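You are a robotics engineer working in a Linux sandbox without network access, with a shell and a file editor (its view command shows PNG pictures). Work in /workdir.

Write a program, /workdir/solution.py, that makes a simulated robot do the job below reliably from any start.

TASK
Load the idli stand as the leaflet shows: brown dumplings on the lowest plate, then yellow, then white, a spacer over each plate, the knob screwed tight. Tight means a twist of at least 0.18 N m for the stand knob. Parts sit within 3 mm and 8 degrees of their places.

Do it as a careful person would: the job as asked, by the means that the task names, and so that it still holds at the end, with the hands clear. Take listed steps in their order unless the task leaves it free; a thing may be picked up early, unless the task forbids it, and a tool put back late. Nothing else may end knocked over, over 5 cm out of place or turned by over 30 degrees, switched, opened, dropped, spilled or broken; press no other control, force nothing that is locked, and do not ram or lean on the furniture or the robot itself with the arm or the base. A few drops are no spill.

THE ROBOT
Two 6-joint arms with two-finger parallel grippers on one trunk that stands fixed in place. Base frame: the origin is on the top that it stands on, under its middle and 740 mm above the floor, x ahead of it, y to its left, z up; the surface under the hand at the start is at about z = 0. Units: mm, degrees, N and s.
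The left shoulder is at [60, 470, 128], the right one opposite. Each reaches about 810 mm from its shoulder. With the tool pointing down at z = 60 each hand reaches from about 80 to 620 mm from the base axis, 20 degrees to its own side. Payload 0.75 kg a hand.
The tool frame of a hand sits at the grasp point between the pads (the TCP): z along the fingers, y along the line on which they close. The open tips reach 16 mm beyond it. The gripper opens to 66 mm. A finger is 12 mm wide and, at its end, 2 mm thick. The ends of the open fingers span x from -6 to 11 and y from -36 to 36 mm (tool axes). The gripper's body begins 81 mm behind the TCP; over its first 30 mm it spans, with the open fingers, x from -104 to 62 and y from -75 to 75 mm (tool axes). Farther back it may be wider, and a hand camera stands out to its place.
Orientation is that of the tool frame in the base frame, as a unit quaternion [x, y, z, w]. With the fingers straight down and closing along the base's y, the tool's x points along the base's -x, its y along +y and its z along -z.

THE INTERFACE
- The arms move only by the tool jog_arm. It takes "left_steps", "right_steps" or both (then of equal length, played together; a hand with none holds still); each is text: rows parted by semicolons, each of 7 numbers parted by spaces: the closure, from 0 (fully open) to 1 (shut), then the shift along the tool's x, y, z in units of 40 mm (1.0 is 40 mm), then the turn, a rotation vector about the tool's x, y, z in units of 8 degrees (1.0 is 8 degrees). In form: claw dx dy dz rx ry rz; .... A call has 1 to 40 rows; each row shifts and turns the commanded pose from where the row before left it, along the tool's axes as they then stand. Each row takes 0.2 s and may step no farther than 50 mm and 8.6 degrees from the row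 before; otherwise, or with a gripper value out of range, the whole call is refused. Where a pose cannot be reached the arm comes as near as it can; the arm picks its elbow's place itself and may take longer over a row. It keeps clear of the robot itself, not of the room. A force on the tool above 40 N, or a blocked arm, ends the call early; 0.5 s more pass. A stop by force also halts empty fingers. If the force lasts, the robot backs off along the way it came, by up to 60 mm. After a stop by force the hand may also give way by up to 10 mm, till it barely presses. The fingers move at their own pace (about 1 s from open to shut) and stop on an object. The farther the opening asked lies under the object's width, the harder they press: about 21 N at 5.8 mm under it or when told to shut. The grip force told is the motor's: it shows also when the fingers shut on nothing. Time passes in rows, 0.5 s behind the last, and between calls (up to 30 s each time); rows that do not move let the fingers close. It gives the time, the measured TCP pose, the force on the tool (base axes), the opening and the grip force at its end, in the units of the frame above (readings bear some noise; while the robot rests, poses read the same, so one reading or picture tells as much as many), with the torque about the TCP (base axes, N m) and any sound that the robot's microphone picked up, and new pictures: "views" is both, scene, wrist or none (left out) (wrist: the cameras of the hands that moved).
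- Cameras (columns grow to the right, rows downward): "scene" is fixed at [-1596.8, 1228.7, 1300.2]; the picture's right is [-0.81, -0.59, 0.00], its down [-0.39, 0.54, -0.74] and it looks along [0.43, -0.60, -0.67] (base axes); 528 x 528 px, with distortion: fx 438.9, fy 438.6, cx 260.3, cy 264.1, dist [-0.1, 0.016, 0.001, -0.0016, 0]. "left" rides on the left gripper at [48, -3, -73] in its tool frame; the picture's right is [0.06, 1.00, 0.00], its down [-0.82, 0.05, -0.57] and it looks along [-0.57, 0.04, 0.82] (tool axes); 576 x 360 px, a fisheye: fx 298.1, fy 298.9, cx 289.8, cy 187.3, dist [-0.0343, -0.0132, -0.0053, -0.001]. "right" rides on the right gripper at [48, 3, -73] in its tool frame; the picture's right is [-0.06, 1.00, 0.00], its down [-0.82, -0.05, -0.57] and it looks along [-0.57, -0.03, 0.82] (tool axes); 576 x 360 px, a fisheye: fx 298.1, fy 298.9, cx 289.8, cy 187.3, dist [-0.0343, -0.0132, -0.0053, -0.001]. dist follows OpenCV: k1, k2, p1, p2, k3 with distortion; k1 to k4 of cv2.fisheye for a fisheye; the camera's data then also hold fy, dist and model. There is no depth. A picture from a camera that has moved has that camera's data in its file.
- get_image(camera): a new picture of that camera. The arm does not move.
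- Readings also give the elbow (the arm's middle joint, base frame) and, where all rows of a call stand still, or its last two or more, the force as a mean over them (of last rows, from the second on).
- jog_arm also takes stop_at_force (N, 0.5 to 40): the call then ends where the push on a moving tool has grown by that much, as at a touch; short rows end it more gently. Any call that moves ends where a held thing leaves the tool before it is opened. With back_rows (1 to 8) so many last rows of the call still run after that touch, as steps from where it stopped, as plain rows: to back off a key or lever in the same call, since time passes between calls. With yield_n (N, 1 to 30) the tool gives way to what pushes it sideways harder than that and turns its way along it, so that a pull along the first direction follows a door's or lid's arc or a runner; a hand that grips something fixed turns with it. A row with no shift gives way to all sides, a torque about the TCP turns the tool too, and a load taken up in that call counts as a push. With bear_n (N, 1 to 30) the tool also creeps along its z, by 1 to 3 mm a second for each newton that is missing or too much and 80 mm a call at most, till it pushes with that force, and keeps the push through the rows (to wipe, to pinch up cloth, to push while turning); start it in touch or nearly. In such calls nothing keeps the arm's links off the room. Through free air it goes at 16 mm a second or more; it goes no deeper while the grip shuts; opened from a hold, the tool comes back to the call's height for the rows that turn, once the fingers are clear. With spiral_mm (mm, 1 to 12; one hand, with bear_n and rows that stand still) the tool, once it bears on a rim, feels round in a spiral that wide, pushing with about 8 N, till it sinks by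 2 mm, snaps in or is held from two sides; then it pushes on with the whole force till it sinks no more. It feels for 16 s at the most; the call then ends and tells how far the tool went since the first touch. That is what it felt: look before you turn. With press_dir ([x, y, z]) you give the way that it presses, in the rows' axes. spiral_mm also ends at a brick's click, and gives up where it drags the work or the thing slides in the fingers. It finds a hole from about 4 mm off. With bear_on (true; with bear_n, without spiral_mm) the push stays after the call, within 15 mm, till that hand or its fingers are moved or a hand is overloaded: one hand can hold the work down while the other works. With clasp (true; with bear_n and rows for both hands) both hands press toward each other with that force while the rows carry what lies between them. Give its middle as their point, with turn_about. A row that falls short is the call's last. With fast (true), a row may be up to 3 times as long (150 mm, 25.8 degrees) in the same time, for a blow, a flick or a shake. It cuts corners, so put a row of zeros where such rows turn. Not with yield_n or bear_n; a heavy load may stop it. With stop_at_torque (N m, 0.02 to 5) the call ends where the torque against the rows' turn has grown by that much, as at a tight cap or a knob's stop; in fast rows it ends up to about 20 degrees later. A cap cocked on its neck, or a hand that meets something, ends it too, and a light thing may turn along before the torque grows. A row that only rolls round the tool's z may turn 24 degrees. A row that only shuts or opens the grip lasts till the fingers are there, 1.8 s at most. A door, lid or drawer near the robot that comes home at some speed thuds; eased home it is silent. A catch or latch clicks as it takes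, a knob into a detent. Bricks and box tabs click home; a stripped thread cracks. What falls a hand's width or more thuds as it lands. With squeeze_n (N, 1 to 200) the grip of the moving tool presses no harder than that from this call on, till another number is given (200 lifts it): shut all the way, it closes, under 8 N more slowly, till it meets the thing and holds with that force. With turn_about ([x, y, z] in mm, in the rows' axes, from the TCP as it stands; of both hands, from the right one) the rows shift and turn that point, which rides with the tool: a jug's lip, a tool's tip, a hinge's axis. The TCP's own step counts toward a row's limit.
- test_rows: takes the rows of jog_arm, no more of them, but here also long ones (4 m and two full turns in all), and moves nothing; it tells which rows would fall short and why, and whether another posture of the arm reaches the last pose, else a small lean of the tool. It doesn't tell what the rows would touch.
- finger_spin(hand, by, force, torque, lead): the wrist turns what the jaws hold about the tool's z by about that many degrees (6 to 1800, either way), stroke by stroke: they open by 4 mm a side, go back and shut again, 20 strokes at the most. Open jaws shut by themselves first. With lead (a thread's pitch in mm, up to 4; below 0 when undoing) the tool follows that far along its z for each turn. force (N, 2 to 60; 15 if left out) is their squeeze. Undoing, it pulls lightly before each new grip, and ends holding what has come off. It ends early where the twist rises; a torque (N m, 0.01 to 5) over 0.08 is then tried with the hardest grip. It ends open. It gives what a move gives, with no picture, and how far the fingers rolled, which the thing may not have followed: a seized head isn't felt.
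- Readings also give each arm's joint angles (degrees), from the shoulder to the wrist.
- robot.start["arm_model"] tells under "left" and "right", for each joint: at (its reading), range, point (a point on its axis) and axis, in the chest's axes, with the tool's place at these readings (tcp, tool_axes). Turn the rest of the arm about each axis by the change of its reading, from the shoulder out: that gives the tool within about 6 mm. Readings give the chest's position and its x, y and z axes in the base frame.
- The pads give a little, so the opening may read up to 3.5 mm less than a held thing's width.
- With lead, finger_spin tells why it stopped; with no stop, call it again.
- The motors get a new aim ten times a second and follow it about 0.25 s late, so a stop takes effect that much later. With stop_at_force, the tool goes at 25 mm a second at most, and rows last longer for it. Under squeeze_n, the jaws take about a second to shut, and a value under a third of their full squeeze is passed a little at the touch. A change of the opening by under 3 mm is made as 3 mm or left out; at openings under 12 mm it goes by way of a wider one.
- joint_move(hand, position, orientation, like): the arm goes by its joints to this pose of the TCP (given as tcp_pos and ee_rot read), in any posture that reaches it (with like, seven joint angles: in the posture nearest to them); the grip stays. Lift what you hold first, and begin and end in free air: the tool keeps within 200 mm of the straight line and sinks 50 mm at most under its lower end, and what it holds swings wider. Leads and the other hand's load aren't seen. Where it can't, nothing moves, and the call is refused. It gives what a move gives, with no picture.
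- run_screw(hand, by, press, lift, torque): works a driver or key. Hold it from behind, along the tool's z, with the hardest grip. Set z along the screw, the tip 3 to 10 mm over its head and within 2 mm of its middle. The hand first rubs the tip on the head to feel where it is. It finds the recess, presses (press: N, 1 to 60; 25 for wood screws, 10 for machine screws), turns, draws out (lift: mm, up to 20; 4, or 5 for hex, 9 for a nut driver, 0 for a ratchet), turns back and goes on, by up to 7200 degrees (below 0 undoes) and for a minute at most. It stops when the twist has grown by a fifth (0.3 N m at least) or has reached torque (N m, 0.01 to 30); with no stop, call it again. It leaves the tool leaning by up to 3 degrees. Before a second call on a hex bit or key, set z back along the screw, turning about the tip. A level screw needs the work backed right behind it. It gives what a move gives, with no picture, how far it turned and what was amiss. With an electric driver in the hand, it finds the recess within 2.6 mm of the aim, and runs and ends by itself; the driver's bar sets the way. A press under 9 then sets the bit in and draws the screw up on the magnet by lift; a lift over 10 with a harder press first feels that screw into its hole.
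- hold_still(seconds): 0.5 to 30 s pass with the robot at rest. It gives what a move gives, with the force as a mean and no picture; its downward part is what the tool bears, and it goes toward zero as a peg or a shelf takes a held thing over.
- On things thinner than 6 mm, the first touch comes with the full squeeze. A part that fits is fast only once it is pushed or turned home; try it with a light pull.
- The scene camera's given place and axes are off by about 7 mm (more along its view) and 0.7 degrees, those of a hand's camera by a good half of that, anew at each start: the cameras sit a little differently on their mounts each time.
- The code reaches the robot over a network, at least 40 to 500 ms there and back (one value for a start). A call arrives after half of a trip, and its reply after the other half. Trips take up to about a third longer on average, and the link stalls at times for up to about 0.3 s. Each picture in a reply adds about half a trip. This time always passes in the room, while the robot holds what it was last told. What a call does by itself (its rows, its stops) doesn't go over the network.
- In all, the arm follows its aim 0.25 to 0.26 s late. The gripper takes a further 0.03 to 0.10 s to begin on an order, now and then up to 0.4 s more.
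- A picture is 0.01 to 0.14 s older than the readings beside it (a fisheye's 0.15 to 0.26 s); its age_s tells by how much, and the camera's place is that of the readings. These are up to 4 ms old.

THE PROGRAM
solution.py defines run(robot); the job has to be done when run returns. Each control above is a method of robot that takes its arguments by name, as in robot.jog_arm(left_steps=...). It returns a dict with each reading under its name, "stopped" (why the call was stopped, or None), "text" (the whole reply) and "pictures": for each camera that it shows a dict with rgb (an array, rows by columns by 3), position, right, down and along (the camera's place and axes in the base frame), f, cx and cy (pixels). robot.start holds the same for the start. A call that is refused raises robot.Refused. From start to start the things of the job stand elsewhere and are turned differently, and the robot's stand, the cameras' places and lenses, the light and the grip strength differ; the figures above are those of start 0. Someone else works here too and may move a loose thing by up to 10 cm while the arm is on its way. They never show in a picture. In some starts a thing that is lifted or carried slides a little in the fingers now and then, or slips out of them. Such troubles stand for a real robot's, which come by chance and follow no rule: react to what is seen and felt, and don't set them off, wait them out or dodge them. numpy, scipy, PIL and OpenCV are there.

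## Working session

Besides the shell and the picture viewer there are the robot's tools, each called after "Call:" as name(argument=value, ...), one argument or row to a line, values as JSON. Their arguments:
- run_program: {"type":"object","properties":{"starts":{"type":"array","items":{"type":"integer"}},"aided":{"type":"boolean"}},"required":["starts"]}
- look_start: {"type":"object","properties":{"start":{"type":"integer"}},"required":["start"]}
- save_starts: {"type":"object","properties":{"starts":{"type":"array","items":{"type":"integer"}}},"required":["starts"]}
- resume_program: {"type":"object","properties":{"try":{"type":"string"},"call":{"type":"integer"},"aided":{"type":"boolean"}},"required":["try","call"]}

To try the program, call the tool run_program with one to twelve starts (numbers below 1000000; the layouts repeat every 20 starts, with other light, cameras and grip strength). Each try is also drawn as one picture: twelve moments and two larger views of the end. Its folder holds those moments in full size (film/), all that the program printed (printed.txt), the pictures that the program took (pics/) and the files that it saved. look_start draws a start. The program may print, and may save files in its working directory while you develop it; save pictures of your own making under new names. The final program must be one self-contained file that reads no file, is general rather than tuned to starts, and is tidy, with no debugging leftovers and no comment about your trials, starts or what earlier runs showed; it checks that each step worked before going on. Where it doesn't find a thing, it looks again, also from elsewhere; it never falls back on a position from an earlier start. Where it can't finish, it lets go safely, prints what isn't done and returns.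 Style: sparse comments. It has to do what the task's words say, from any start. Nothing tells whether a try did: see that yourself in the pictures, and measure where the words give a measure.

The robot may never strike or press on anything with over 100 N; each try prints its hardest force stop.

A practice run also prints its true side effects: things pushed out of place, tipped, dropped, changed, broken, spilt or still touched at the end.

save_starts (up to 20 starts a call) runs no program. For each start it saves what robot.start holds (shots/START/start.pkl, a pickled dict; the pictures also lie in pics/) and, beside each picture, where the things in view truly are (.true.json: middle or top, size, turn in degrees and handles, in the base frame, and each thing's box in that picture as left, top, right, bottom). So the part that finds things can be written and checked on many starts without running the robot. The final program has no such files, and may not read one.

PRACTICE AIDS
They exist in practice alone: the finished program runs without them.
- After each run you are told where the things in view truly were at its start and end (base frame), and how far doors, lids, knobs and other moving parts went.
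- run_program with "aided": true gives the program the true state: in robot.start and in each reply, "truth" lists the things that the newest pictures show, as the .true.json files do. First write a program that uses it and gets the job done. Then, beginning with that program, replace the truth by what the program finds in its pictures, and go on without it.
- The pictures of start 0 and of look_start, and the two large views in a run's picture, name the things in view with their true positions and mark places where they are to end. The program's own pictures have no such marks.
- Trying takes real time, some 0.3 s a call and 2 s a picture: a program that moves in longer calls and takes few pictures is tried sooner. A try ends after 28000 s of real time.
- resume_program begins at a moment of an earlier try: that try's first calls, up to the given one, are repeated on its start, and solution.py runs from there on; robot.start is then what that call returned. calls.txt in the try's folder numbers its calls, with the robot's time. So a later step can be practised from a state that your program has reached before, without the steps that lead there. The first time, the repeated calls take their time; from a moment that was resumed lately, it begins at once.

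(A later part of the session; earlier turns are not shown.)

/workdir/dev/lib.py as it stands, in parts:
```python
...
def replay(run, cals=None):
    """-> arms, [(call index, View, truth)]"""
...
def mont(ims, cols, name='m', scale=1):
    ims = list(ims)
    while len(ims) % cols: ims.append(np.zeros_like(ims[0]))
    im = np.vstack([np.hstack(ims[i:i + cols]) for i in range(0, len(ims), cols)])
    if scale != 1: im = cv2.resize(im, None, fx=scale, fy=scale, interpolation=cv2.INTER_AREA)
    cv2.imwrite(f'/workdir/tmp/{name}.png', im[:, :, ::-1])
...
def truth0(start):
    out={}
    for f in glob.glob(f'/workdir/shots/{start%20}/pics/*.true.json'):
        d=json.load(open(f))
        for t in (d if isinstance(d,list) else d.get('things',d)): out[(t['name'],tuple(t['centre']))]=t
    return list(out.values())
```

```bash
cd /workdir && cat src/e_cal.py src/f_plan.py src/g_job.py
```

```text
# ---------------------------------------------------------------- calibration

class Calibration:
    """Finds both arms' errors from things that stand still and are seen from several places."""

    def __init__(self, arms):
        self.arms, self.marks, self.sightings = arms, [], []

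    def add(self, view, thing, points, pixels, noise, within):
        near = [m for m in self.marks if m.kind == thing.kind and m.present and norm(m.p - thing.p) < within]
        if near:
            mark = min(near, key=lambda m: norm(m.p - thing.p))
        else:
            mark = Thing(thing.kind, thing.p, thing.R)
            mark.present = True
            self.marks.append(mark)
        if thing.kind == "plate":
            points = points @ turn(2, np.radians(120 * np.round((thing.yaw - mark.yaw) / 120))).T
        self.sightings.append((view, mark, np.atleast_2d(points), np.atleast_2d(pixels), noise))

    def forget(self, p, radius):
        for mark in self.marks:
            mark.present &= bool(norm((mark.p - p)[:2]) > radius)

    def believed(self, least):
        """The things that were seen at least so often; of two that can't both be there, the one seen last."""
        things = []
        for mark in dict.fromkeys(s[1] for s in reversed(self.sightings)):
            if mark and mark.present and sum(s[1] is mark for s in self.sightings) >= least:
                if mark.kind not in ("stand", "knob") or all(thing.kind != mark.kind for thing in things):
                    things.append(Thing(mark.kind, mark.p, mark.R))
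        return things

    def misses(self, sightings):
        """A function that gives one arm's misses in its pictures from its errors and the marks' places."""
        views = list(dict.fromkeys(s[0] for s in sightings))
        sizes = [len(s[2]) for s in sightings]
        of_view = np.repeat([views.index(s[0]) for s in sightings], sizes)
        of_mark = np.repeat([self.marks.index(s[1]) if s[1] else -1 for s in sightings], sizes)
        points, pixels = (np.vstack([s[k] for s in sightings]) for k in (2, 3))
        noise = np.repeat([s[4] for s in sightings], sizes)[:, None]
        q, mount_p, mount_R = (np.array([getattr(v, name) for v in views]) for name in ("q", "mount_p", "mount_R"))
        lens, heights = views[0], [m.p[2] for m in self.marks]

        def misses(errors, marks):
            p, R = true_pose(lens.arm.side, q, errors)
            world = np.c_[marks[:, :2], heights][of_mark] + np.einsum("nij,nj->ni", turn(2, np.radians(marks[:, 2]))[of_mark], points)
            at_tool = np.where(of_mark[:, None] < 0, points, np.einsum("ni,nij->nj", world - p[of_view], R[of_view]))
            mount = rotvec(np.radians(errors[28:31])) @ mount_R
            local = np.einsum("ni,nij->nj", at_tool - mount_p[of_view] - errors[25:28], mount[of_view])
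            return (lens.middle + errors[31:33] + lens.given_focal * (1 + errors[33] / 100) * lens.lens(local) - pixels) / noise

        return misses, of_mark

    def solve(self, cuts=(20, 6, 3, 2, 2)):
        count = len(DOUBT)
        values = np.concatenate([arm.errors for arm in self.arms] + [[*m.p[:2], m.yaw] for m in self.marks])
        errors, marks = values[:2 * count].reshape(2, count), values[2 * count:].reshape(-1, 3)
        groups = [[s for s in self.sightings if s[0].arm is arm] for arm in self.arms]
        models = [(k, *self.misses(group)) for k, group in enumerate(groups) if group and self.marks]
        prior = np.r_[np.tile(DOUBT, 2)**-2.0, np.full(marks.size, 1e-5)]
        for cut in cuts:
            normal, pull = np.diag(prior), prior * np.r_[errors.ravel(), np.zeros(marks.size)]
            self.log = []
            for k, misses, of_mark in models:
                miss = misses(errors[k], marks)
                slopes = np.zeros((len(miss), 2, len(values)))
                for i, step in enumerate(1e-3 * np.eye(count)):
                    slopes[:, :, k * count + i] = (misses(errors[k] + step, marks) - miss) * 1e3
                for i, step in enumerate(1e-3 * np.eye(3)):
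                    slopes[np.arange(len(miss)), :, 2 * count + 3 * np.maximum(of_mark, 0) + i] = (misses(errors[k], marks + step) - miss) * 1e3
                weight = np.repeat(1 / (1 + (miss**2).sum(1) / cut**2), 2)
                slopes = slopes.reshape(-1, len(values))
                normal, pull = normal + slopes.T * weight @ slopes, pull + slopes.T @ (weight * miss.ravel())
                self.log.append((of_mark, norm(miss, axis=1)))
            values -= np.linalg.solve(normal, pull)
        self.normal = normal
        for arm, own in zip(self.arms, errors):
            arm.errors = own
        for mark, (x, y, yaw) in zip(self.marks, marks):
            mark.p[:2], mark.R = (x, y), turn(2, np.radians(yaw))
        for view in {s[0] for s in self.sightings}:
            view.update()

    def study(self, view, within, kinds):
        """Find the things of these kinds in a view and note them."""
        found = []
        if "finger" in kinds and sum(s[1] is None and s[0].arm is view.arm for s in self.sightings) < 4:
            tips = fit_outline(view, Thing("finger", view.tool_p, view.tool_R), np.c_[view.R.T * [[4], [4], [3]], np.zeros((3, 3))],
                               view.both_fingers([FINGERTIP]))
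            points = np.array([(3, sign * (view.width / 2 + 3), 10) for sign in (1, -1)])
            if tips.score > 0.6:
                self.sightings.append((view, None, points, view.project(tips.at(points)), 3.0))
        if "plate" in kinds:
            for plate, numbers, pixels in plates_in(view, TRAY_FLOOR):
                self.add(view, plate, HOLES[numbers], pixels, 0.35, 2.5 * within)
                found.append(plate)
        for kind, find, height, noise in (("dumpling", dumplings_in, 15, 0.8), ("spacer", spacers_in, 18, 0.4), ("knob", knobs_in, 15, 0.6)):
            for thing in find(view, TRAY_FLOOR) if kind in kinds else []:
                if thing.seen > 0.85:
                    self.add(view, thing, [0, 0, height], view.project(thing.at([0, 0, height])), noise, within)
                found.append(thing)
        for stand in stands_in(view) if "stand" in kinds else []:
            self.add(view, stand, [0, 0, 2], view.project(stand.at([0, 0, 2])), 0.5, within)
            found.append(stand)
        return found


# ---------------------------------------------------------------- paths

def box(xs, ys, zs, spacing=14.0):
    """Points on the faces of a box."""
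    axes = [np.linspace(a, b, int(np.ceil((b - a) / spacing)) + 1) for a, b in (xs, ys, zs)]
    points = np.stack(np.meshgrid(*axes), -1).reshape(-1, 3)
    return points[((points == points.min(0)) | (points == points.max(0))).any(1)]


BODY = np.vstack([box((-22, 22), (-75, 75), (-105, -81)), box((-35, 32), (-36, 36), (-135, -95), 24),
                  box((42, 62), (-12, 12), (-83, -63)), box((-104, -36), (-21, 21), (-150, -102), 17),
                  box((-32, 32), (-42, 42), (-235, -150), 32)])
JAW = np.vstack([box(xs, ys, (z, z), 12) for z, xs, ys in [
    (16, (-3, 8), (0, 2)), (6, (-6, 10), (1, 7)), (-6, (-10, 13), (2, 13)), (-18, (-14, 16), (3, 19)),
    (-30, (-18, 19), (4, 24)), (-43, (-23, 27), (5, 29)), (-56, (-28, 27), (6, 30)), (-70, (-22, 22), (5, 32))]])


def hand_points(opening, load=None):
    jaw = JAW + [0, opening / 2, 0]
    return np.vstack([BODY, jaw, jaw * [1, -1, 1]] + ([] if load is None else [load]))


class Room:
    """What the hands must keep clear of: upright posts (x, y, radius, top) and the leaning leaflet."""

    def __init__(self, posts, leaflet):
        self.posts, self.leaflet = np.array(posts, float).reshape(-1, 4), leaflet

    def clearance(self, arm, q, hand, floor=0.0):
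        q = np.atleast_2d(q)
        p, R = arm.pose(q)
        elbow, wrist = forward(arm.side, q)[2:]
        forearm = wrist[:, None] + np.linspace(0, 1, 16)[:, None] * (elbow - wrist)[:, None] - 50 * UP
        x, y, z = np.moveaxis(np.concatenate([p[:, None] + hand @ np.swapaxes(R, 1, 2), forearm], 1), -1, 0).astype(np.float32)
        gap = np.minimum(z - floor, np.maximum(0.93 * (self.leaflet + 0.38 * z - x), z - 270)).min(1)
        lowest = z.min(1)
        for px, py, radius, top in self.posts:
            near = (lowest < top + 40) & (np.hypot(p[:, 0] - px, p[:, 1] - py) < radius + (160 if top < 60 else 500))
            if near.any():
                gap[near] = np.minimum(gap[near], np.maximum(np.hypot(x[near] - px, y[near] - py) - radius, z[near] - top).min(1))
        return np.where(in_range(q), np.minimum(gap, 40), -99.0)

    def route(self, arm, start, goal, hand, margin=13.0):
        """Stances from start to goal that keep the margin, or near the ends as much of it as these have."""
        ends = self.clearance(arm, arm.joints([start, goal]), hand)
        scale = np.array([1, 1, 1.2, 2, 2])
        dice = np.random.default_rng(1)

        def free(a, b):
            q = arm.line(a, b)
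            if np.abs(np.diff(q, axis=0)).max() > 0.25:
                return False
            p = np.linspace(a, b, len(q))[:, :3]
            need = np.minimum(margin, np.minimum(*(gap + 0.08 * norm(p - end[:3], axis=1) for gap, end in zip(ends, (start, goal)))) - 2)
            if ends[0] < -90:
                need = np.where(norm(p - start[:3], axis=1) < 40, -100, np.maximum(need, min(5, ends[1] - 2)))
            return all((self.clearance(arm, q[k::3], hand) >= need[k::3]).all() for k in range(min(3, len(q))))

        def shortened(path):
            done = [0]
            while done[-1] < len(path) - 1:
                done.append(next(k for k in range(len(path) - 1, done[-1], -1) if k == done[-1] + 1 or free(path[done[-1]], path[k])))
            return [path[k] for k in done]

        if ends[1] < -90:
            return None
        options = [[start, goal]]
        for z in (max(start[2], goal[2]), 95, 130, 170, 215, 245):
            up, down = (np.r_[s[:2], max(s[2], z), s[3:]] for s in (start, goal))
            options += [[start, up, goal], [start, down, goal], [start, up, down, goal]]
        for a in range(0, 360, 45):
            options += [[start, end + np.r_[90 * level(a), 0, 0], goal] for end in (start, goal)]
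        for path in sorted(options, key=lambda s: norm(np.diff(s, axis=0) * scale, axis=1).sum()):
            if all(free(a, b) for a, b in zip(path, path[1:])):
                return [s for k, s in enumerate(path) if k == 0 or norm(s - path[k - 1]) > 0.1]
        trees = [[start]], [[goal]]
        for count in range(900):
            grown, other = trees[count % 2], trees[1 - count % 2]
            aim = start + dice.uniform(-0.2, 1.2) * (goal - start) + dice.normal(size=5) * [90, 90, 45, 30, 7] + [0, 0, 35, 0, 0]
            branch = min(grown, key=lambda path: norm((path[-1] - aim) * scale))
            aim = branch[-1] + (aim - branch[-1]) * min(1, dice.uniform(25, 90) / norm((aim - branch[-1]) * scale))
            if free(branch[-1], aim):
                grown.append(branch + [aim])
                meet = min(other, key=lambda path: norm((path[-1] - aim) * scale))
                if free(aim, meet[-1]):
                    path = grown[-1] + meet[::-1]
                    return shortened(path[::-1] if count % 2 else path)
        return None


# ---------------------------------------------------------------- the job

PARK = {"left": np.array([250.0, 330, 250, -35, 0]), "right": np.array([250.0, -330, 250, 35, 0])}
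POST = {"plate": [(76, 12), (9, 28)], "dumpling": [(18.5, 22), (12, 31), (4, 37)], "spacer": [(9.5, 22)], "knob": [(16, 23)],
        "stand": [(60, 3), (10, 20), (4, ROD_TOP)]}
SEEN_BY = {"left": ("finger", "plate", "stand"), "right": ("finger", "plate", "stand", "dumpling", "spacer", "knob")}


PAD = np.array([2.7, 0.0, 9.0])
# Height of the pads above a thing's foot, opening on the way in, widths that mean it is held, squeeze.
GRIP = {"plate": (23, 42, (14, 21), 200), "dumpling": (15, 56, (29, 40), 4), "spacer": (15, 40, (15, 22), 200),
        "knob": (16, 50, (25, 35), 200), "stand": (130, 44, (4, 11), 200)}
PITCHES = {"plate": [33, 38, 28, 42], "dumpling": [0, -8, 8, -15, 15, -21, 22, -27, 29, 36], "spacer": [28, 33, 38],
           "knob": [0], "stand": [35, 42, 28]}
HEADINGS = np.arange(-220.0, 221.0, 10.0)
APPROACH = 65.0
RAISE = np.array([0, 0, 1.0, 0, 0])


def ahead(stance, distance):
    """The stance moved along the fingers."""
    stance = np.array(stance, float)
    stance[..., :3] += distance * facing(stance[..., 3], stance[..., 4])[..., 2]
    return stance


def grasp_at(kind, p, heading, pitch):
    heading, pitch = np.broadcast_arrays(np.asarray(heading, float), np.asarray(pitch, float))
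    return np.concatenate([p + GRIP[kind][0] * UP - facing(heading, pitch) @ PAD, heading[..., None], pitch[..., None]], -1)


class Hold:
    """How a thing sits in the fingers."""

    def __init__(self, arm, thing):
        self.arm, self.kind = arm, thing.kind
        self.note(thing)

    def note(self, thing):
        p, R = self.arm.pose()
        self.p, self.R = R.T @ (thing.p - p), R.T @ thing.R

    def thing(self):
        p, R = self.arm.pose()
        return Thing(self.kind, p + R @ self.p, R @ self.R)

    @property
    def load(self):
        return self.p + np.vstack([circle(radius, z, 14) for radius, top in POST[self.kind] for z in (0, top)]) @ self.R.T

    def stance(self, p, heading):
        """The stance in which the thing stands upright at p."""
        pitch = np.degrees(np.arctan2(-self.R[0, 2], -self.R[2, 2]))
        return np.r_[p - facing(heading, pitch) @ self.p, heading, pitch]

    def measure(self, slide=2.0, tip=2.0):
        view = self.arm.look()
        x, y, z = view.tool_R.T
        none = np.zeros(3)
        spread = [np.r_[slide * x, none], np.r_[0.7 * y, none], np.r_[slide * z, none], np.r_[none, tip * y]]
        if self.kind in ("plate", "knob"):
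            spread.append(np.r_[none, 2.0 * self.thing().R[:, 2]])
        return fit_outline(view, self.thing(), spread, pivot=view.tool_p + view.tool_R @ PAD)


class Job:
    def __init__(self, robot):
        self.robot = robot
        self.left, self.right = Arm(robot, "left"), Arm(robot, "right")
        self.calibration = Calibration([self.left, self.right])
        self.things, self.leaflet = [], 465.0

    def all(self, kind):
        return [thing for thing in self.things if thing.kind == kind]

    def room(self, without=()):
        posts = [(*thing.p[:2], radius, thing.p[2] + top) for thing in self.things if thing not in without for radius, top in POST[thing.kind]]
        if not self.all("stand"):
            posts.append((340, -30, 190, ROD_TOP))
        return Room(posts + [(0, 0, 90, 300)], self.leaflet)

    def travel(self, arm, goal, load=None, without=(), speed=220.0):
        route = self.room(without).route(arm, arm.stance(), np.array(goal, float), arm.width, load)
        if route is None:
            raise Trouble("no free way for the %s hand" % arm.side)
        dbg('route', arm.side, len(route), np.array(goal))
        if not arm.follow(arm.through(route), speed):
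            raise Trouble("the %s hand met something on its way" % arm.side)
        arm.learn(np.abs(arm.way) > 0.9, 0.4)

    def viewpoint(self, arm, target, heading, pitch, distance):
        """The free stance nearest to the wish from which the target shows in the open part of the picture."""
        grid = np.stack(np.meshgrid([0, -15, 15, -35, 35], [0, 6, -6, 12, 20, 30, 40], [0, 25, 50, 90, 140, -30], [0, 7, 14, -7]), -1).reshape(-1, 4)
        grid = grid[np.argsort(np.abs(grid) @ [1 / 15, 1 / 6, 1 / 25, 1 / 8])]
        headings, pitches, distances, slants = (grid + [heading, pitch, distance, 21]).T
        offsets = distances[:, None] * turn(1, np.radians(-slants))[..., 2] + [48, 0, -73]
        stances = np.c_[target - np.einsum("nij,nj->ni", facing(headings, pitches), offsets), headings, pitches]
        room = self.room()
        for stance in stances[in_range(arm.joints(stances)) & (stances[:, 2] > target[2] + 75)]:
            if room.clearance(arm, arm.joints(stance), FULL_OPEN)[0] > 22:
                return stance
        return None

    def merits(self, arm, kind, p, without, rise):
        """How well each pitch and heading suits a grip on a thing at p that is also to be raised."""
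        grasps = grasp_at(kind, p, HEADINGS, np.array(PITCHES[kind])[:, None]).reshape(-1, 5)
        if rise > 60:
            grasps[:, 2] = np.maximum(grasps[:, 2], ROD_TOP - 100)
        stances = [grasps, ahead(grasps, -APPROACH), grasps + (p[2] + rise + GRIP[kind][0] + 9 - grasps[:, 2:3]) * RAISE]
        q = arm.joints(np.array(stances))
        fit = in_range(q).all(0) & (np.abs(np.diff(q, axis=0)) < 1.3).all((0, 2)) & (np.abs(grasps[:, 3] - np.degrees(q[0, :, 0])) < 175)
        room = self.room(without)
        room.posts = room.posts[(norm(room.posts[:, :2] - p[:2], axis=1) < 260) & (room.posts[:, 3] > p[2] + 11)]
        merit = np.full(len(grasps), -np.inf)
        if fit.any():
            gap = np.min([room.clearance(arm, angles[fit], GRIP[kind][1] - 6, floor=-10) for angles in q], 0)
            degrees = np.degrees(q[:, fit])
            strain = (np.maximum(30 - degrees[..., 4], 0) / 5 + np.maximum(28 - degrees[..., 2], 0) / 5
                      + np.abs(degrees[..., 3]) / 40 + np.abs(degrees[..., 5]) / 90).max(0)
            merit[fit] = np.where(gap > 6, np.minimum(gap, 16) - strain, -np.inf)
        return merit.reshape(-1, len(HEADINGS)) - 0.25 * np.arange(len(PITCHES[kind]))[:, None]

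    def choose(self, arm, thing, target, rise, without=()):
        """Headings for taking a thing and for setting it at the target, and the pitch for both; or None."""
        take = self.merits(arm, thing.kind, thing.p, [thing, *without], 45)
        put = self.merits(arm, thing.kind, target.p, [thing, *without], rise)
        total = take[:, :, None] + put[:, None, :]
        twist = HEADINGS - HEADINGS[:, None]
        if thing.kind in ("plate", "stand"):
            total[:, np.abs(wrap(twist + thing.yaw - target.yaw, 120 if thing.kind == "plate" else 720)) > 5.01] = -np.inf
        k, i, j = np.unravel_index((total - np.abs(twist) / 120).argmax(), total.shape)
        dbg('choose', arm.side, thing.kind, take[k, i], put[k, j], HEADINGS[i], HEADINGS[j], PITCHES[thing.kind][k])
        return (HEADINGS[i], HEADINGS[j], PITCHES[thing.kind][k]) if np.isfinite(total[k, i, j]) else None

    def survey(self):
        views = []

        def study(arm, target, heading, pitch, distance):
            stance = self.viewpoint(arm, np.array(target, float), heading, pitch, distance)
            if stance is None:
                dbg('no viewpoint', arm.side, target, heading, pitch)
                return
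            self.travel(arm, stance)
            views.append(arm.look())
            self.calibration.study(views[-1], 27, SEEN_BY[arm.side])
            self.calibration.solve()
            self.things = self.calibration.believed(1)

        for arm in (self.left, self.right):
            arm.follow(np.linspace(arm.q, arm.joints(PARK[arm.side]), 30)[1:])
            arm.learn(np.abs(arm.way) > 0.9, 0.6)
        study(self.left, (270, 310, 16), -10, -20, 320)
        study(self.left, (340, 180, 16), -50, -15, 320)
        study(self.left, (330, -20, 0), -60, 5, 320)
        plates = sorted((t.p for t in self.all("plate")), key=lambda p: p[1]) or [np.array([320.0, 250, 4])]
        for k, offset, pitch in ((0, -15, 30), (0, -60, -20), (1, 25, 20), (2, 75, 0), (2, -40, -25)):
            p = plates[k % len(plates)]
            study(self.left, p, bearing(p - SHOULDER["left"]) + offset, pitch, 185)
        self.travel(self.left, PARK["left"])
        study(self.right, (290, -290, 20), 0, -20, 320)
        study(self.right, (400, -270, 20), 0, -15, 300)
        middle = np.median([t.p for t in self.all("dumpling")] or [(310, -275, 4)], 0)
        for shift, heading, pitch in (((110, -30, 0), -65, -5), ((110, 20, 0), 5, 18), ((100, 0, 0), 65, 15), ((90, -20, 0), 100, -20)):
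            study(self.right, middle + shift, heading, pitch, 200)
        study(self.right, (330, -20, 0), 65, 5, 310)
        study(self.right, (280, 140, 0), 80, 20, 300)
        self.travel(self.right, PARK["right"])
        self.calibration.marks, self.calibration.sightings = [], []
        for view in views:
            view.update()
            self.calibration.study(view, 8, SEEN_BY[view.arm.side])
        self.calibration.solve()
        self.things = self.calibration.believed(2)
```

```bash
cd /workdir && cat dev/x2.py dev/rec.py dev/lib.py dev/mk.sh
```

```text
def tr(name,near=None):
    T=[t for t in REC.truth or [] if name in t['name'] and (name!='stand' or 'knob' not in t['name'])]
    if near is not None: T=[t for t in T if norm(np.array(t['centre'])-near)<45]
    return [(t['centre'],t['yaw'],t['tilt']) for t in T]
def st(a,tag=''):
    p,R=a.pose(); g,_=a.pose(a.goal); dbg(tag,'p',p,'err',p-g,'F',np.array(a.reply[a.side+'_ft_force']),'w',a.width,a.reply[a.side+'_grasp_force'],a.reply['stopped'])
FIND={'plate':lambda v,z:[p[0] for p in plates_in(v,z)],'dumpling':dumplings_in,'spacer':spacers_in,'knob':knobs_in}
def meas(h,tag):
    t=h.measure(); p0,R0=h.p,h.R; h.note(t); dbg(tag,'inhand d',h.p-p0,'rot',np.degrees(Rotation.from_matrix(h.R@R0.T).as_rotvec()),'sc',t.score,t.seen,t.p,tr(h.kind,t.p+14*UP))
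def pick(J,a,thing,H,P):
    k=thing.kind; g=grasp_at(k,thing.p,H,P); a.grip(GRIP[k][1],squeeze_n=200)
    J.travel(a,ahead(g,-65)); v=a.look(); t=min(FIND[k](v,4.),key=lambda t:norm(t.p-thing.p)); dbg(k,'seen',t.p-thing.p,t.score); thing.p,thing.R=t.p,t.R
    g=grasp_at(k,thing.p,H,P); a.go(g,90); a.settle(1.0); st(a,'at')
    a.grip(0,squeeze_n=GRIP[k][3]); st(a,'shut'); h=Hold(a,thing); meas(h,'shut')
    a.go(g+45*RAISE,90); st(a,'up'); a.learn(np.abs(a.way)>0.9,0.7); meas(h,'up'); J.things.remove(thing); return h
def thread(J,h,H,foot,axis,offs=((0,0),)):
    a=h.arm; top=h.stance(axis+(ROD_TOP+8)*UP,H); J.travel(a,top+6*RAISE,h.load); meas(h,'over'); 
    for o in offs:
        top=h.stance(axis+(ROD_TOP+5)*UP+[*o,0],H); a.go(top,60); a.settle(0.6); st(a,'try %s'%(o,))
        a.go(top-22*RAISE,30); st(a,'  in'); meas(h,'  in')
        if a.pose()[0][2]-top[2]<-13 and o==offs[-1]: break
        a.go(top+3*RAISE,50)
    s=h.stance(axis+(foot-2)*UP,H); s[2]=max(s[2],56); a.go(s,110); st(a,'seat'); a.grip(GRIP[h.kind][1]); 
    s=a.stance(); a.go(ahead(s,-65),100); t=h.thing(); t.p=axis+foot*UP; t.R=turn(2,np.radians(t.yaw)); J.things.append(t); a.look(); dbg(tr(h.kind,t.p),tr('stand')); return t
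def exp(robot):
    J=Job(robot); J.survey(); L,R=J.left,J.right
    REC.log[0][2]['errors']={'left':J.left.errors,'right':J.right.errors}
    stand=J.all('stand')[0]
    J.travel(L,J.viewpoint(L,stand.p,-70,0,290)); s=stands_in(L.look())[0]; dbg('stand',s.p-stand.p,s.score); stand.p=s.p
    plate=min(J.all('plate'),key=lambda t:norm(t.p-stand.p))
    Hp,H,P=J.choose(L,plate,Thing('plate',stand.p+20*UP),178); h=pick(J,L,plate,Hp,P); plate=thread(J,h,H,20,stand.p,((0,2.5),(2.5,0),(0,1.5),(0,0)))
    J.travel(L,PARK['left'])
    J.travel(R,J.viewpoint(R,stand.p,65,0,290)); v=R.look(); P=plates_in(v,20.); dbg([(p.p-stand.p,p.yaw,p.score) for p,_,_ in P])
    if P: plate.p,plate.R=P[0][0].p,P[0][0].R
    for w,off in ((60,0),(180,0),(300,3)):
        d=max(J.all('dumpling'),key=lambda t:t.p[1])
        well=min(plate.at(WELLS),key=lambda p:norm(p-plate.p-41*level(w)))+[off,0,0]
        Hp,H,P=J.choose(R,d,Thing('dumpling',well),35); h=pick(J,R,d,Hp,P)
        J.travel(R,h.stance(well+30*UP,H),h.load); meas(h,'over'); R.go(h.stance(well+1*UP,H),60); st(R,'in well'); R.settle(); st(R,'in well'); meas(h,'in well')
        R.grip(48); R.go(R.stance()+45*RAISE,100); v=R.look(); J.things.append(Thing('dumpling',well)); t=fit_outline(v,J.things[-1],[2,2,0,0,0,0]); dbg('left at',t.p-well,t.score,well-plate.p,tr('dumpling',well),tr('plate',plate.p))
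    sp=J.all('spacer')[0]; Hp,H,P=J.choose(R,sp,Thing('spacer',plate.p+28*UP),150); h=pick(J,R,sp,Hp,P); thread(J,h,H,48,plate.p*[1,1,0],((0,3.5),(3.5,0),(0,2),(0,0)))
    kn=J.all('knob')[0]; Hp,H,P=J.choose(R,kn,Thing('knob',stand.p+175*UP),20); h=pick(J,R,kn,Hp,0); axis=plate.p*[1,1,0]
    J.travel(R,h.stance(axis+(ROD_TOP+12)*UP,H),h.load); meas(h,'over'); top=h.stance(axis+(ROD_TOP+3)*UP,H); R.go(top,50); R.settle(0.6)
    for dz in (5,9,13): R.go(top-dz*RAISE,30); st(R,'knob %d'%dz)
    meas(h,'on')
    for i in range(4):
        r=robot.finger_spin(hand='right',by=720,force=15,torque=0.2,lead=1.25); R.note(r); dbg(r['text'][:400]); st(R,'spin'); R.look(); dbg(tr('knob'),tr('stand'))
def run(robot): dev_run(robot, exp)
import pickle as _pickle, time as _time, traceback as _tb
class Rec:
    def __init__(s, robot):
        s.r = robot; s.start = robot.start; s.Refused = robot.Refused; s.log = [('start', {}, robot.start)]; s.t = 0; s.truth = robot.start.get('truth')
    def __getattr__(s, n):
        f = getattr(s.r, n)
        def g(**kw):
            d = f(**kw); s.log.append((n, kw, d)); s.t = d.get('t', s.t); s.truth = d.get('truth') or s.truth; return d
        return g
    def save(s): _pickle.dump(s.log, open('log.pkl', 'wb'))
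_out = []
def dbg(*a):
    line = ' '.join(np.array2string(np.asarray(x), precision=2, suppress_small=True, max_line_width=200) if isinstance(x, np.ndarray) else ('%.2f' % x if isinstance(x, float) else str(x)) for x in a)
    _out.append('%3d %6.1f %s' % (len(REC.log) - 1, REC.t, line) if REC else line)
REC = None
def dev_run(robot, fn):
    global REC
    REC = Rec(robot)
    try: fn(REC)
    except Exception: dbg(_tb.format_exc()); print(_tb.format_exc()[-600:])
    finally:
        REC.save(); open('dbg.txt', 'w').write('\n'.join(_out) + '\n')
import sys, glob, pickle, os
import numpy as np, cv2
np.set_printoptions(precision=2, suppress=True, linewidth=170)
_src = ''.join(open(f).read() for f in sorted(glob.glob('/workdir/src/*.py')))
open('/workdir/tmp/all.py', 'w').write(_src)
def dbg(*a): pass
exec(compile(_src, '/workdir/tmp/all.py', 'exec'))
class FakeRobot:
    def __init__(s, start): s.start = start
def replay(run, cals=None):
    """-> arms, [(call index, View, truth)]"""
    log = pickle.load(open(f'/workdir/runs/{run}/log.pkl', 'rb'))
    arms = {n: Arm(FakeRobot(log[0][2]), n) for n in ('left', 'right')}; out = []; truth = None
    if cals:
        for n in arms: arms[n].errors = cals[n].copy()
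    for i, (n, kw, d) in enumerate(log):
        truth = d.get('truth') or truth
        if 'left_tcp_pos' in d:
            for a in arms.values(): a.note(d)
        for c, p in (d.get('pictures') or {}).items():
            if c != 'scene' and n != 'start':
                v = View(arms[c], p); v.rgb = p['rgb']; v.call = i; v.truth = truth; v.pic = p; out.append(v)
    return arms, out, log
def crop(v, P, half, scale, draw=()):
    c = np.round(v.project(P)).astype(int) if len(P) == 3 else np.array(P, int)
    M = np.array([[scale, 0, (half - c[0] + .5) * scale - .5], [0, scale, (half - c[1] + .5) * scale - .5]], float)
    im = cv2.warpAffine(v.rgb, M, (int(2 * half * scale),) * 2, flags=cv2.INTER_CUBIC)
    for k, pts in enumerate(draw):
        pts = np.atleast_2d(pts); uv = v.project(pts) if pts.shape[1] == 3 else pts
        for u in uv @ M[:, :2].T + M[:, 2]: cv2.circle(im, (int(u[0] * 8), int(u[1] * 8)), 8, [(255, 0, 0), (0, 255, 255), (255, 0, 255), (0, 0, 255)][k % 4], -1, cv2.LINE_AA, 3)
    return im
def mont(ims, cols, name='m', scale=1):
    ims = list(ims)
    while len(ims) % cols: ims.append(np.zeros_like(ims[0]))
    im = np.vstack([np.hstack(ims[i:i + cols]) for i in range(0, len(ims), cols)])
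    if scale != 1: im = cv2.resize(im, None, fx=scale, fy=scale, interpolation=cv2.INTER_AREA)
    cv2.imwrite(f'/workdir/tmp/{name}.png', im[:, :, ::-1])
def circ(c, r, n=24):
    a = np.linspace(0, 2 * np.pi, n, endpoint=False); return np.array(c, float) + r * np.c_[np.cos(a), np.sin(a), 0 * a]
import json
def truth0(start):
    out={}
    for f in glob.glob(f'/workdir/shots/{start%20}/pics/*.true.json'):
        d=json.load(open(f))
        for t in (d if isinstance(d,list) else d.get('things',d)): out[(t['name'],tuple(t['centre']))]=t
    return list(out.values())
#!/bin/bash
cd /workdir; cat src/*.py dev/rec.py dev/$1.py > solution.py; python3 -m py_compile solution.py && echo built $1
```

View /workdir/start0/pics/000_scene.png

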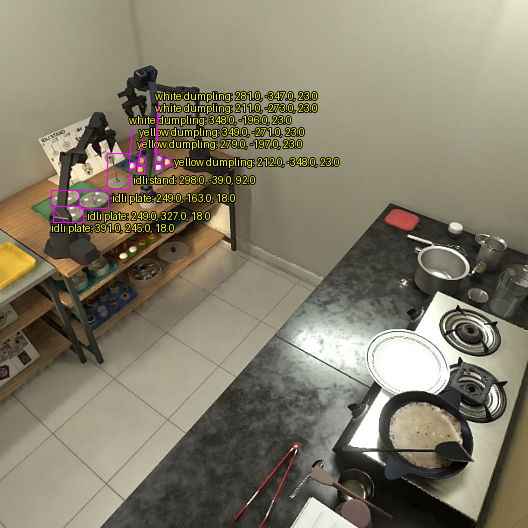

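```bash
cd /workdir && ls runs | tail -20; grep -v route runs/013_start*/dbg.txt | cut -d: -f2- | cut -c1-200 | sed 's/  */ /g' | head -50; python3 - <<'E'
import sys; sys.path.insert(0,'dev')
from lib import *
for t in truth0(0): print({k:v for k,v in t.items() if k!='box'})
E
```

```text
003_start0
004_start0
004_start2
004_start9
005_start15
006_start15
007_start1
007_start13
007_start15
007_start18
007_start3
007_start5
007_start7
007_start8
008_start0
009_start0
010_start7
011_start7
012_start7
013_start7
 55 87.8 stand [ 0.57 -1.06 0. ] 0.96
 55 87.8 choose left plate 13.88 13.83 -190.00 -70.00 33
 59 95.2 plate seen [-0.33 0.22 0. ] 9
 62 99.0 at p [247.2 111.11 35.18] err [ 0.16 -0.37 -0.84] F [ 1.8 -3.6 -2.5] w 42.10 0.00 None
 63 100.3 shut p [247.1 111.11 35.38] err [ 0.06 -0.37 -0.64] F [ 4.5 -4.7 -0.1] w 17.90 29.80 None
 65 101.5 shut inhand d [-0.13 0.04 -0.18] rot [-0.04 -0.31 -0.06] sc 0.71 0.67 [244.49 111.99 4.21] [([249.0, 113.0, 18.0], -90.0, 0)]
 66 103.4 up p [245.59 112.26 78.03] err [-1.45 0.79 -2.99] F [-0.8 0.2 -4.5] w 17.90 30.90 None
 68 104.6 up inhand d [-0.19 0.1 -0.04] rot [ 0.02 -0.11 0.03] sc 0.69 0.66 [242.93 112.87 47.5 ] [([248.0, 114.0, 61.0], -90.0, 0)]
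 71 110.7 over inhand d [ 0.39 0.37 -0.08] rot [0.29 0.37 0.45] sc 0.55 0.68 [299.94 -73.92 196.5 ] [([305.0, -72.0, 211.0], 30.0, 1)]
 79 118.3 try (0, 2.5) p [302.16 -70.42 220.78] err [-0.04 -0.12 0.61] F [ 3.7 -7.7 1.5] w 17.90 30.60 None
 80 120.2 in p [301.2 -70.76 204.47] err [-1. -0.46 6.3 ] F [-1.1 0.1 0.6] w 17.90 30.60 None
 82 121.3 in inhand d [ 0.14 0.19 -0.07] rot [-0.03 0.04 -0.05] sc 0.52 0.68 [302.67 -73.16 172.31] [([308.0, -71.0, 186.0], 30.0, 1)]
 91 130.6 try (2.5, 0) p [304.03 -72.94 220.22] err [-0.54 0.06 0.03] F [-2.5 5.3 -5.1] w 17.90 30.90 None
 92 132.5 in p [306.8 -75.88 214.13] err [ 2.24 -2.88 15.95] F [ 2.4 -3.3 10.7] w 17.60 30.70 None
 94 133.6 in inhand d [ 1.53 -0.33 -3.13] rot [-0.43 2.02 -0.67] sc 0.37 0.66 [307.24 -76.43 184.73] [([313.0, -76.0, 198.0], 35.0, 5)]
104 143.8 try (0, 1.5) p [303.63 -73.25 218.51] err [ 0.58 -0.03 0.11] F [ 0.6 -1.5 -2.5] w 17.60 31.10 None
105 145.7 in p [302.25 -72.7 196.94] err [-0.8 0.52 0.53] F [ 0.7 -4.2 2.3] w 17.60 30.90 None
107 146.9 in inhand d [-0.17 -0.31 -0.66] rot [ 0. -0.25 0.01] sc 0.35 0.65 [301.85 -72.97 167.97] [([308.0, -73.0, 180.0], 35.0, 5)]
117 157.1 try (0, 0) p [304.31 -75.65 217.53] err [ 0.85 -0.69 -0.24] F [ 4.4 -9.4 0.5] w 17.60 30.30 None
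118 158.9 in p [304.07 -76.18 212.98] err [ 0.61 -1.22 17.21] F [ 1.1 0.7 11.1] w 17.20 30.90 None
120 160.1 in inhand d [ 1.82 0.16 -2.07] rot [1. 1.55 1.43] sc 0.33 0.66 [303.43 -74.6 184.7 ] [([310.0, -76.0, 196.0], 42.0, 7)]
122 164.7 seat p [305.12 -79.53 62.86] err [ 1.16 -2.72 6.86] F [ 0.7 -0.4 3.5] w 17.20 31.00 None
126 168.8 [([311.0, -79.0, 34.0], 43.0, 0)] [([311.0, -80.0, 92.0], -87.0, 0)]
130 175.5 [(array([ 2.92316985, -5.87677329, 20. ]), np.float64(-107.82887541226708), np.int64(12))]
130 175.5 choose right dumpling 15.23 8.46 40.00 20.00 -15
134 180.2 dumpling seen [0.43 0.26 0. ] 0.87
137 184.2 at p [ 351.72 -246.72 27.29] err [0.15 0.85 0.29] F [1.6 1.6 0.6] w 56.20 0.10 None
138 187.0 shut p [ 350.43 -247.12 26.82] err [-1.14 0.45 -0.17] F [0.2 0.8 0. ] w 33.10 3.20 None
140 188.1 shut inhand d [-0.78 1.25 1.1 ] rot [ 0. -1.69 -0. ] sc 0.74 0.69 [ 347.35 -249.57 2.74] [([353.0, -248.0, 23.0], -90.0, 0)]
141 190.1 up p [ 350.22 -247.68 68.64] err [-1.36 -0.11 -3.35] F [-0.3 -0.1 -3.8] w 32.80 1.80 None
143 191.2 up inhand d [-0.55 0.17 0.15] rot [-0. -1.17 -0. ] sc 0.75 0.70 [ 347.52 -249.58 44.69] [([353.0, -248.0, 65.0], -91.0, 1)]

 File "solution.py", line 938, in dev_run
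 fn(REC)
 ~~^^^^^
 File "solution.py", line 980, in exp
 J.travel(R,h.stance(well+30*UP,H),h.load); meas(h,'over'); R.go(h.stance(well+1*UP,H),60); st(R,'in well'); R.settle(); st(R,'in well'); meas(h,'in well')
 ~~~~~~~~^^^^^^^^^^^^^^^^^^^^^^^^^^^^^^^^^
 File "solution.py", line 831, in travel
 raise Trouble("no free way for the %s hand" % arm.side)
 no free way for the right hand

{'name': 'idli stand', 'centre': [298.0, -39.0, 92.0], 'size': [120.0, 120.0, 184.0], 'yaw': -98.0, 'tilt': 0, 'foot_top_z': [0.0, 184.0]}
{'name': 'idli plate', 'centre': [249.0, 163.0, 18.0], 'size': [152.0, 150.0, 28.0], 'yaw': -90.0, 'tilt': 0, 'foot_top_z': [4.0, 32.0]}
{'name': 'brass spacer', 'centre': [417.0, -178.0, 15.0], 'size': [19.0, 19.0, 22.0], 'yaw': -89.0, 'tilt': 0, 'foot_top_z': [4.0, 26.0]}
{'name': 'brown dumpling', 'centre': [210.0, -198.0, 23.0], 'size': [37.0, 37.0, 37.0], 'yaw': -89.0, 'tilt': 0, 'foot_top_z': [4.0, 41.0]}
{'name': 'brown dumpling', 'centre': [280.0, -272.0, 23.0], 'size': [37.0, 37.0, 37.0], 'yaw': -89.0, 'tilt': 0, 'foot_top_z': [4.0, 41.0]}
{'name': 'brown dumpling', 'centre': [350.0, -346.0, 23.0], 'size': [37.0, 37.0, 37.0], 'yaw': -89.0, 'tilt': 0, 'foot_top_z': [4.0, 41.0]}
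{'name': 'idli plate', 'centre': [249.0, 327.0, 18.0], 'size': [152.0, 150.0, 28.0], 'yaw': -90.0, 'tilt': 0, 'foot_top_z': [4.0, 32.0]}
{'name': 'brass spacer', 'centre': [418.0, -233.0, 15.0], 'size': [19.0, 19.0, 22.0], 'yaw': -89.0, 'tilt': 0, 'foot_top_z': [4.0, 26.0]}
{'name': 'yellow dumpling', 'centre': [279.0, -197.0, 23.0], 'size': [37.0, 37.0, 37.0], 'yaw': -89.0, 'tilt': 0, 'foot_top_z': [4.0, 41.0]}
{'name': 'yellow dumpling', 'centre': [349.0, -271.0, 23.0], 'size': [37.0, 37.0, 37.0], 'yaw': -89.0, 'tilt': 0, 'foot_top_z': [4.0, 41.0]}
{'name': 'yellow dumpling', 'centre': [212.0, -348.0, 23.0], 'size': [37.0, 37.0, 37.0], 'yaw': -89.0, 'tilt': 0, 'foot_top_z': [4.0, 41.0]}
{'name': 'idli plate', 'centre': [391.0, 245.0, 18.0], 'size': [152.0, 150.0, 28.0], 'yaw': -90.0, 'tilt': 0, 'foot_top_z': [4.0, 32.0]}
{'name': 'brass spacer', 'centre': [418.0, -288.0, 15.0], 'size': [19.0, 19.0, 22.0], 'yaw': -89.0, 'tilt': 0, 'foot_top_z': [4.0, 26.0]}
{'name': 'white dumpling', 'centre': [348.0, -196.0, 23.0], 'size': [37.0, 37.0, 37.0], 'yaw': -89.0, 'tilt': 0, 'foot_top_z': [4.0, 41.0]}
{'name': 'white dumpling', 'centre': [211.0, -273.0, 23.0], 'size': [37.0, 37.0, 37.0], 'yaw': -89.0, 'tilt': 0, 'foot_top_z': [4.0, 41.0]}
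{'name': 'white dumpling', 'centre': [281.0, -347.0, 23.0], 'size': [37.0, 37.0, 37.0], 'yaw': -89.0, 'tilt': 0, 'foot_top_z': [4.0, 41.0]}
```

```bash
cd /workdir && python3 - <<'E'
import sys; sys.path.insert(0,'dev')
from lib import *
arms,V,log=replay('007_start3')
mont([v.rgb for v in V[:16]],4,'m',0.62)
E
```

```text
(no output)
```

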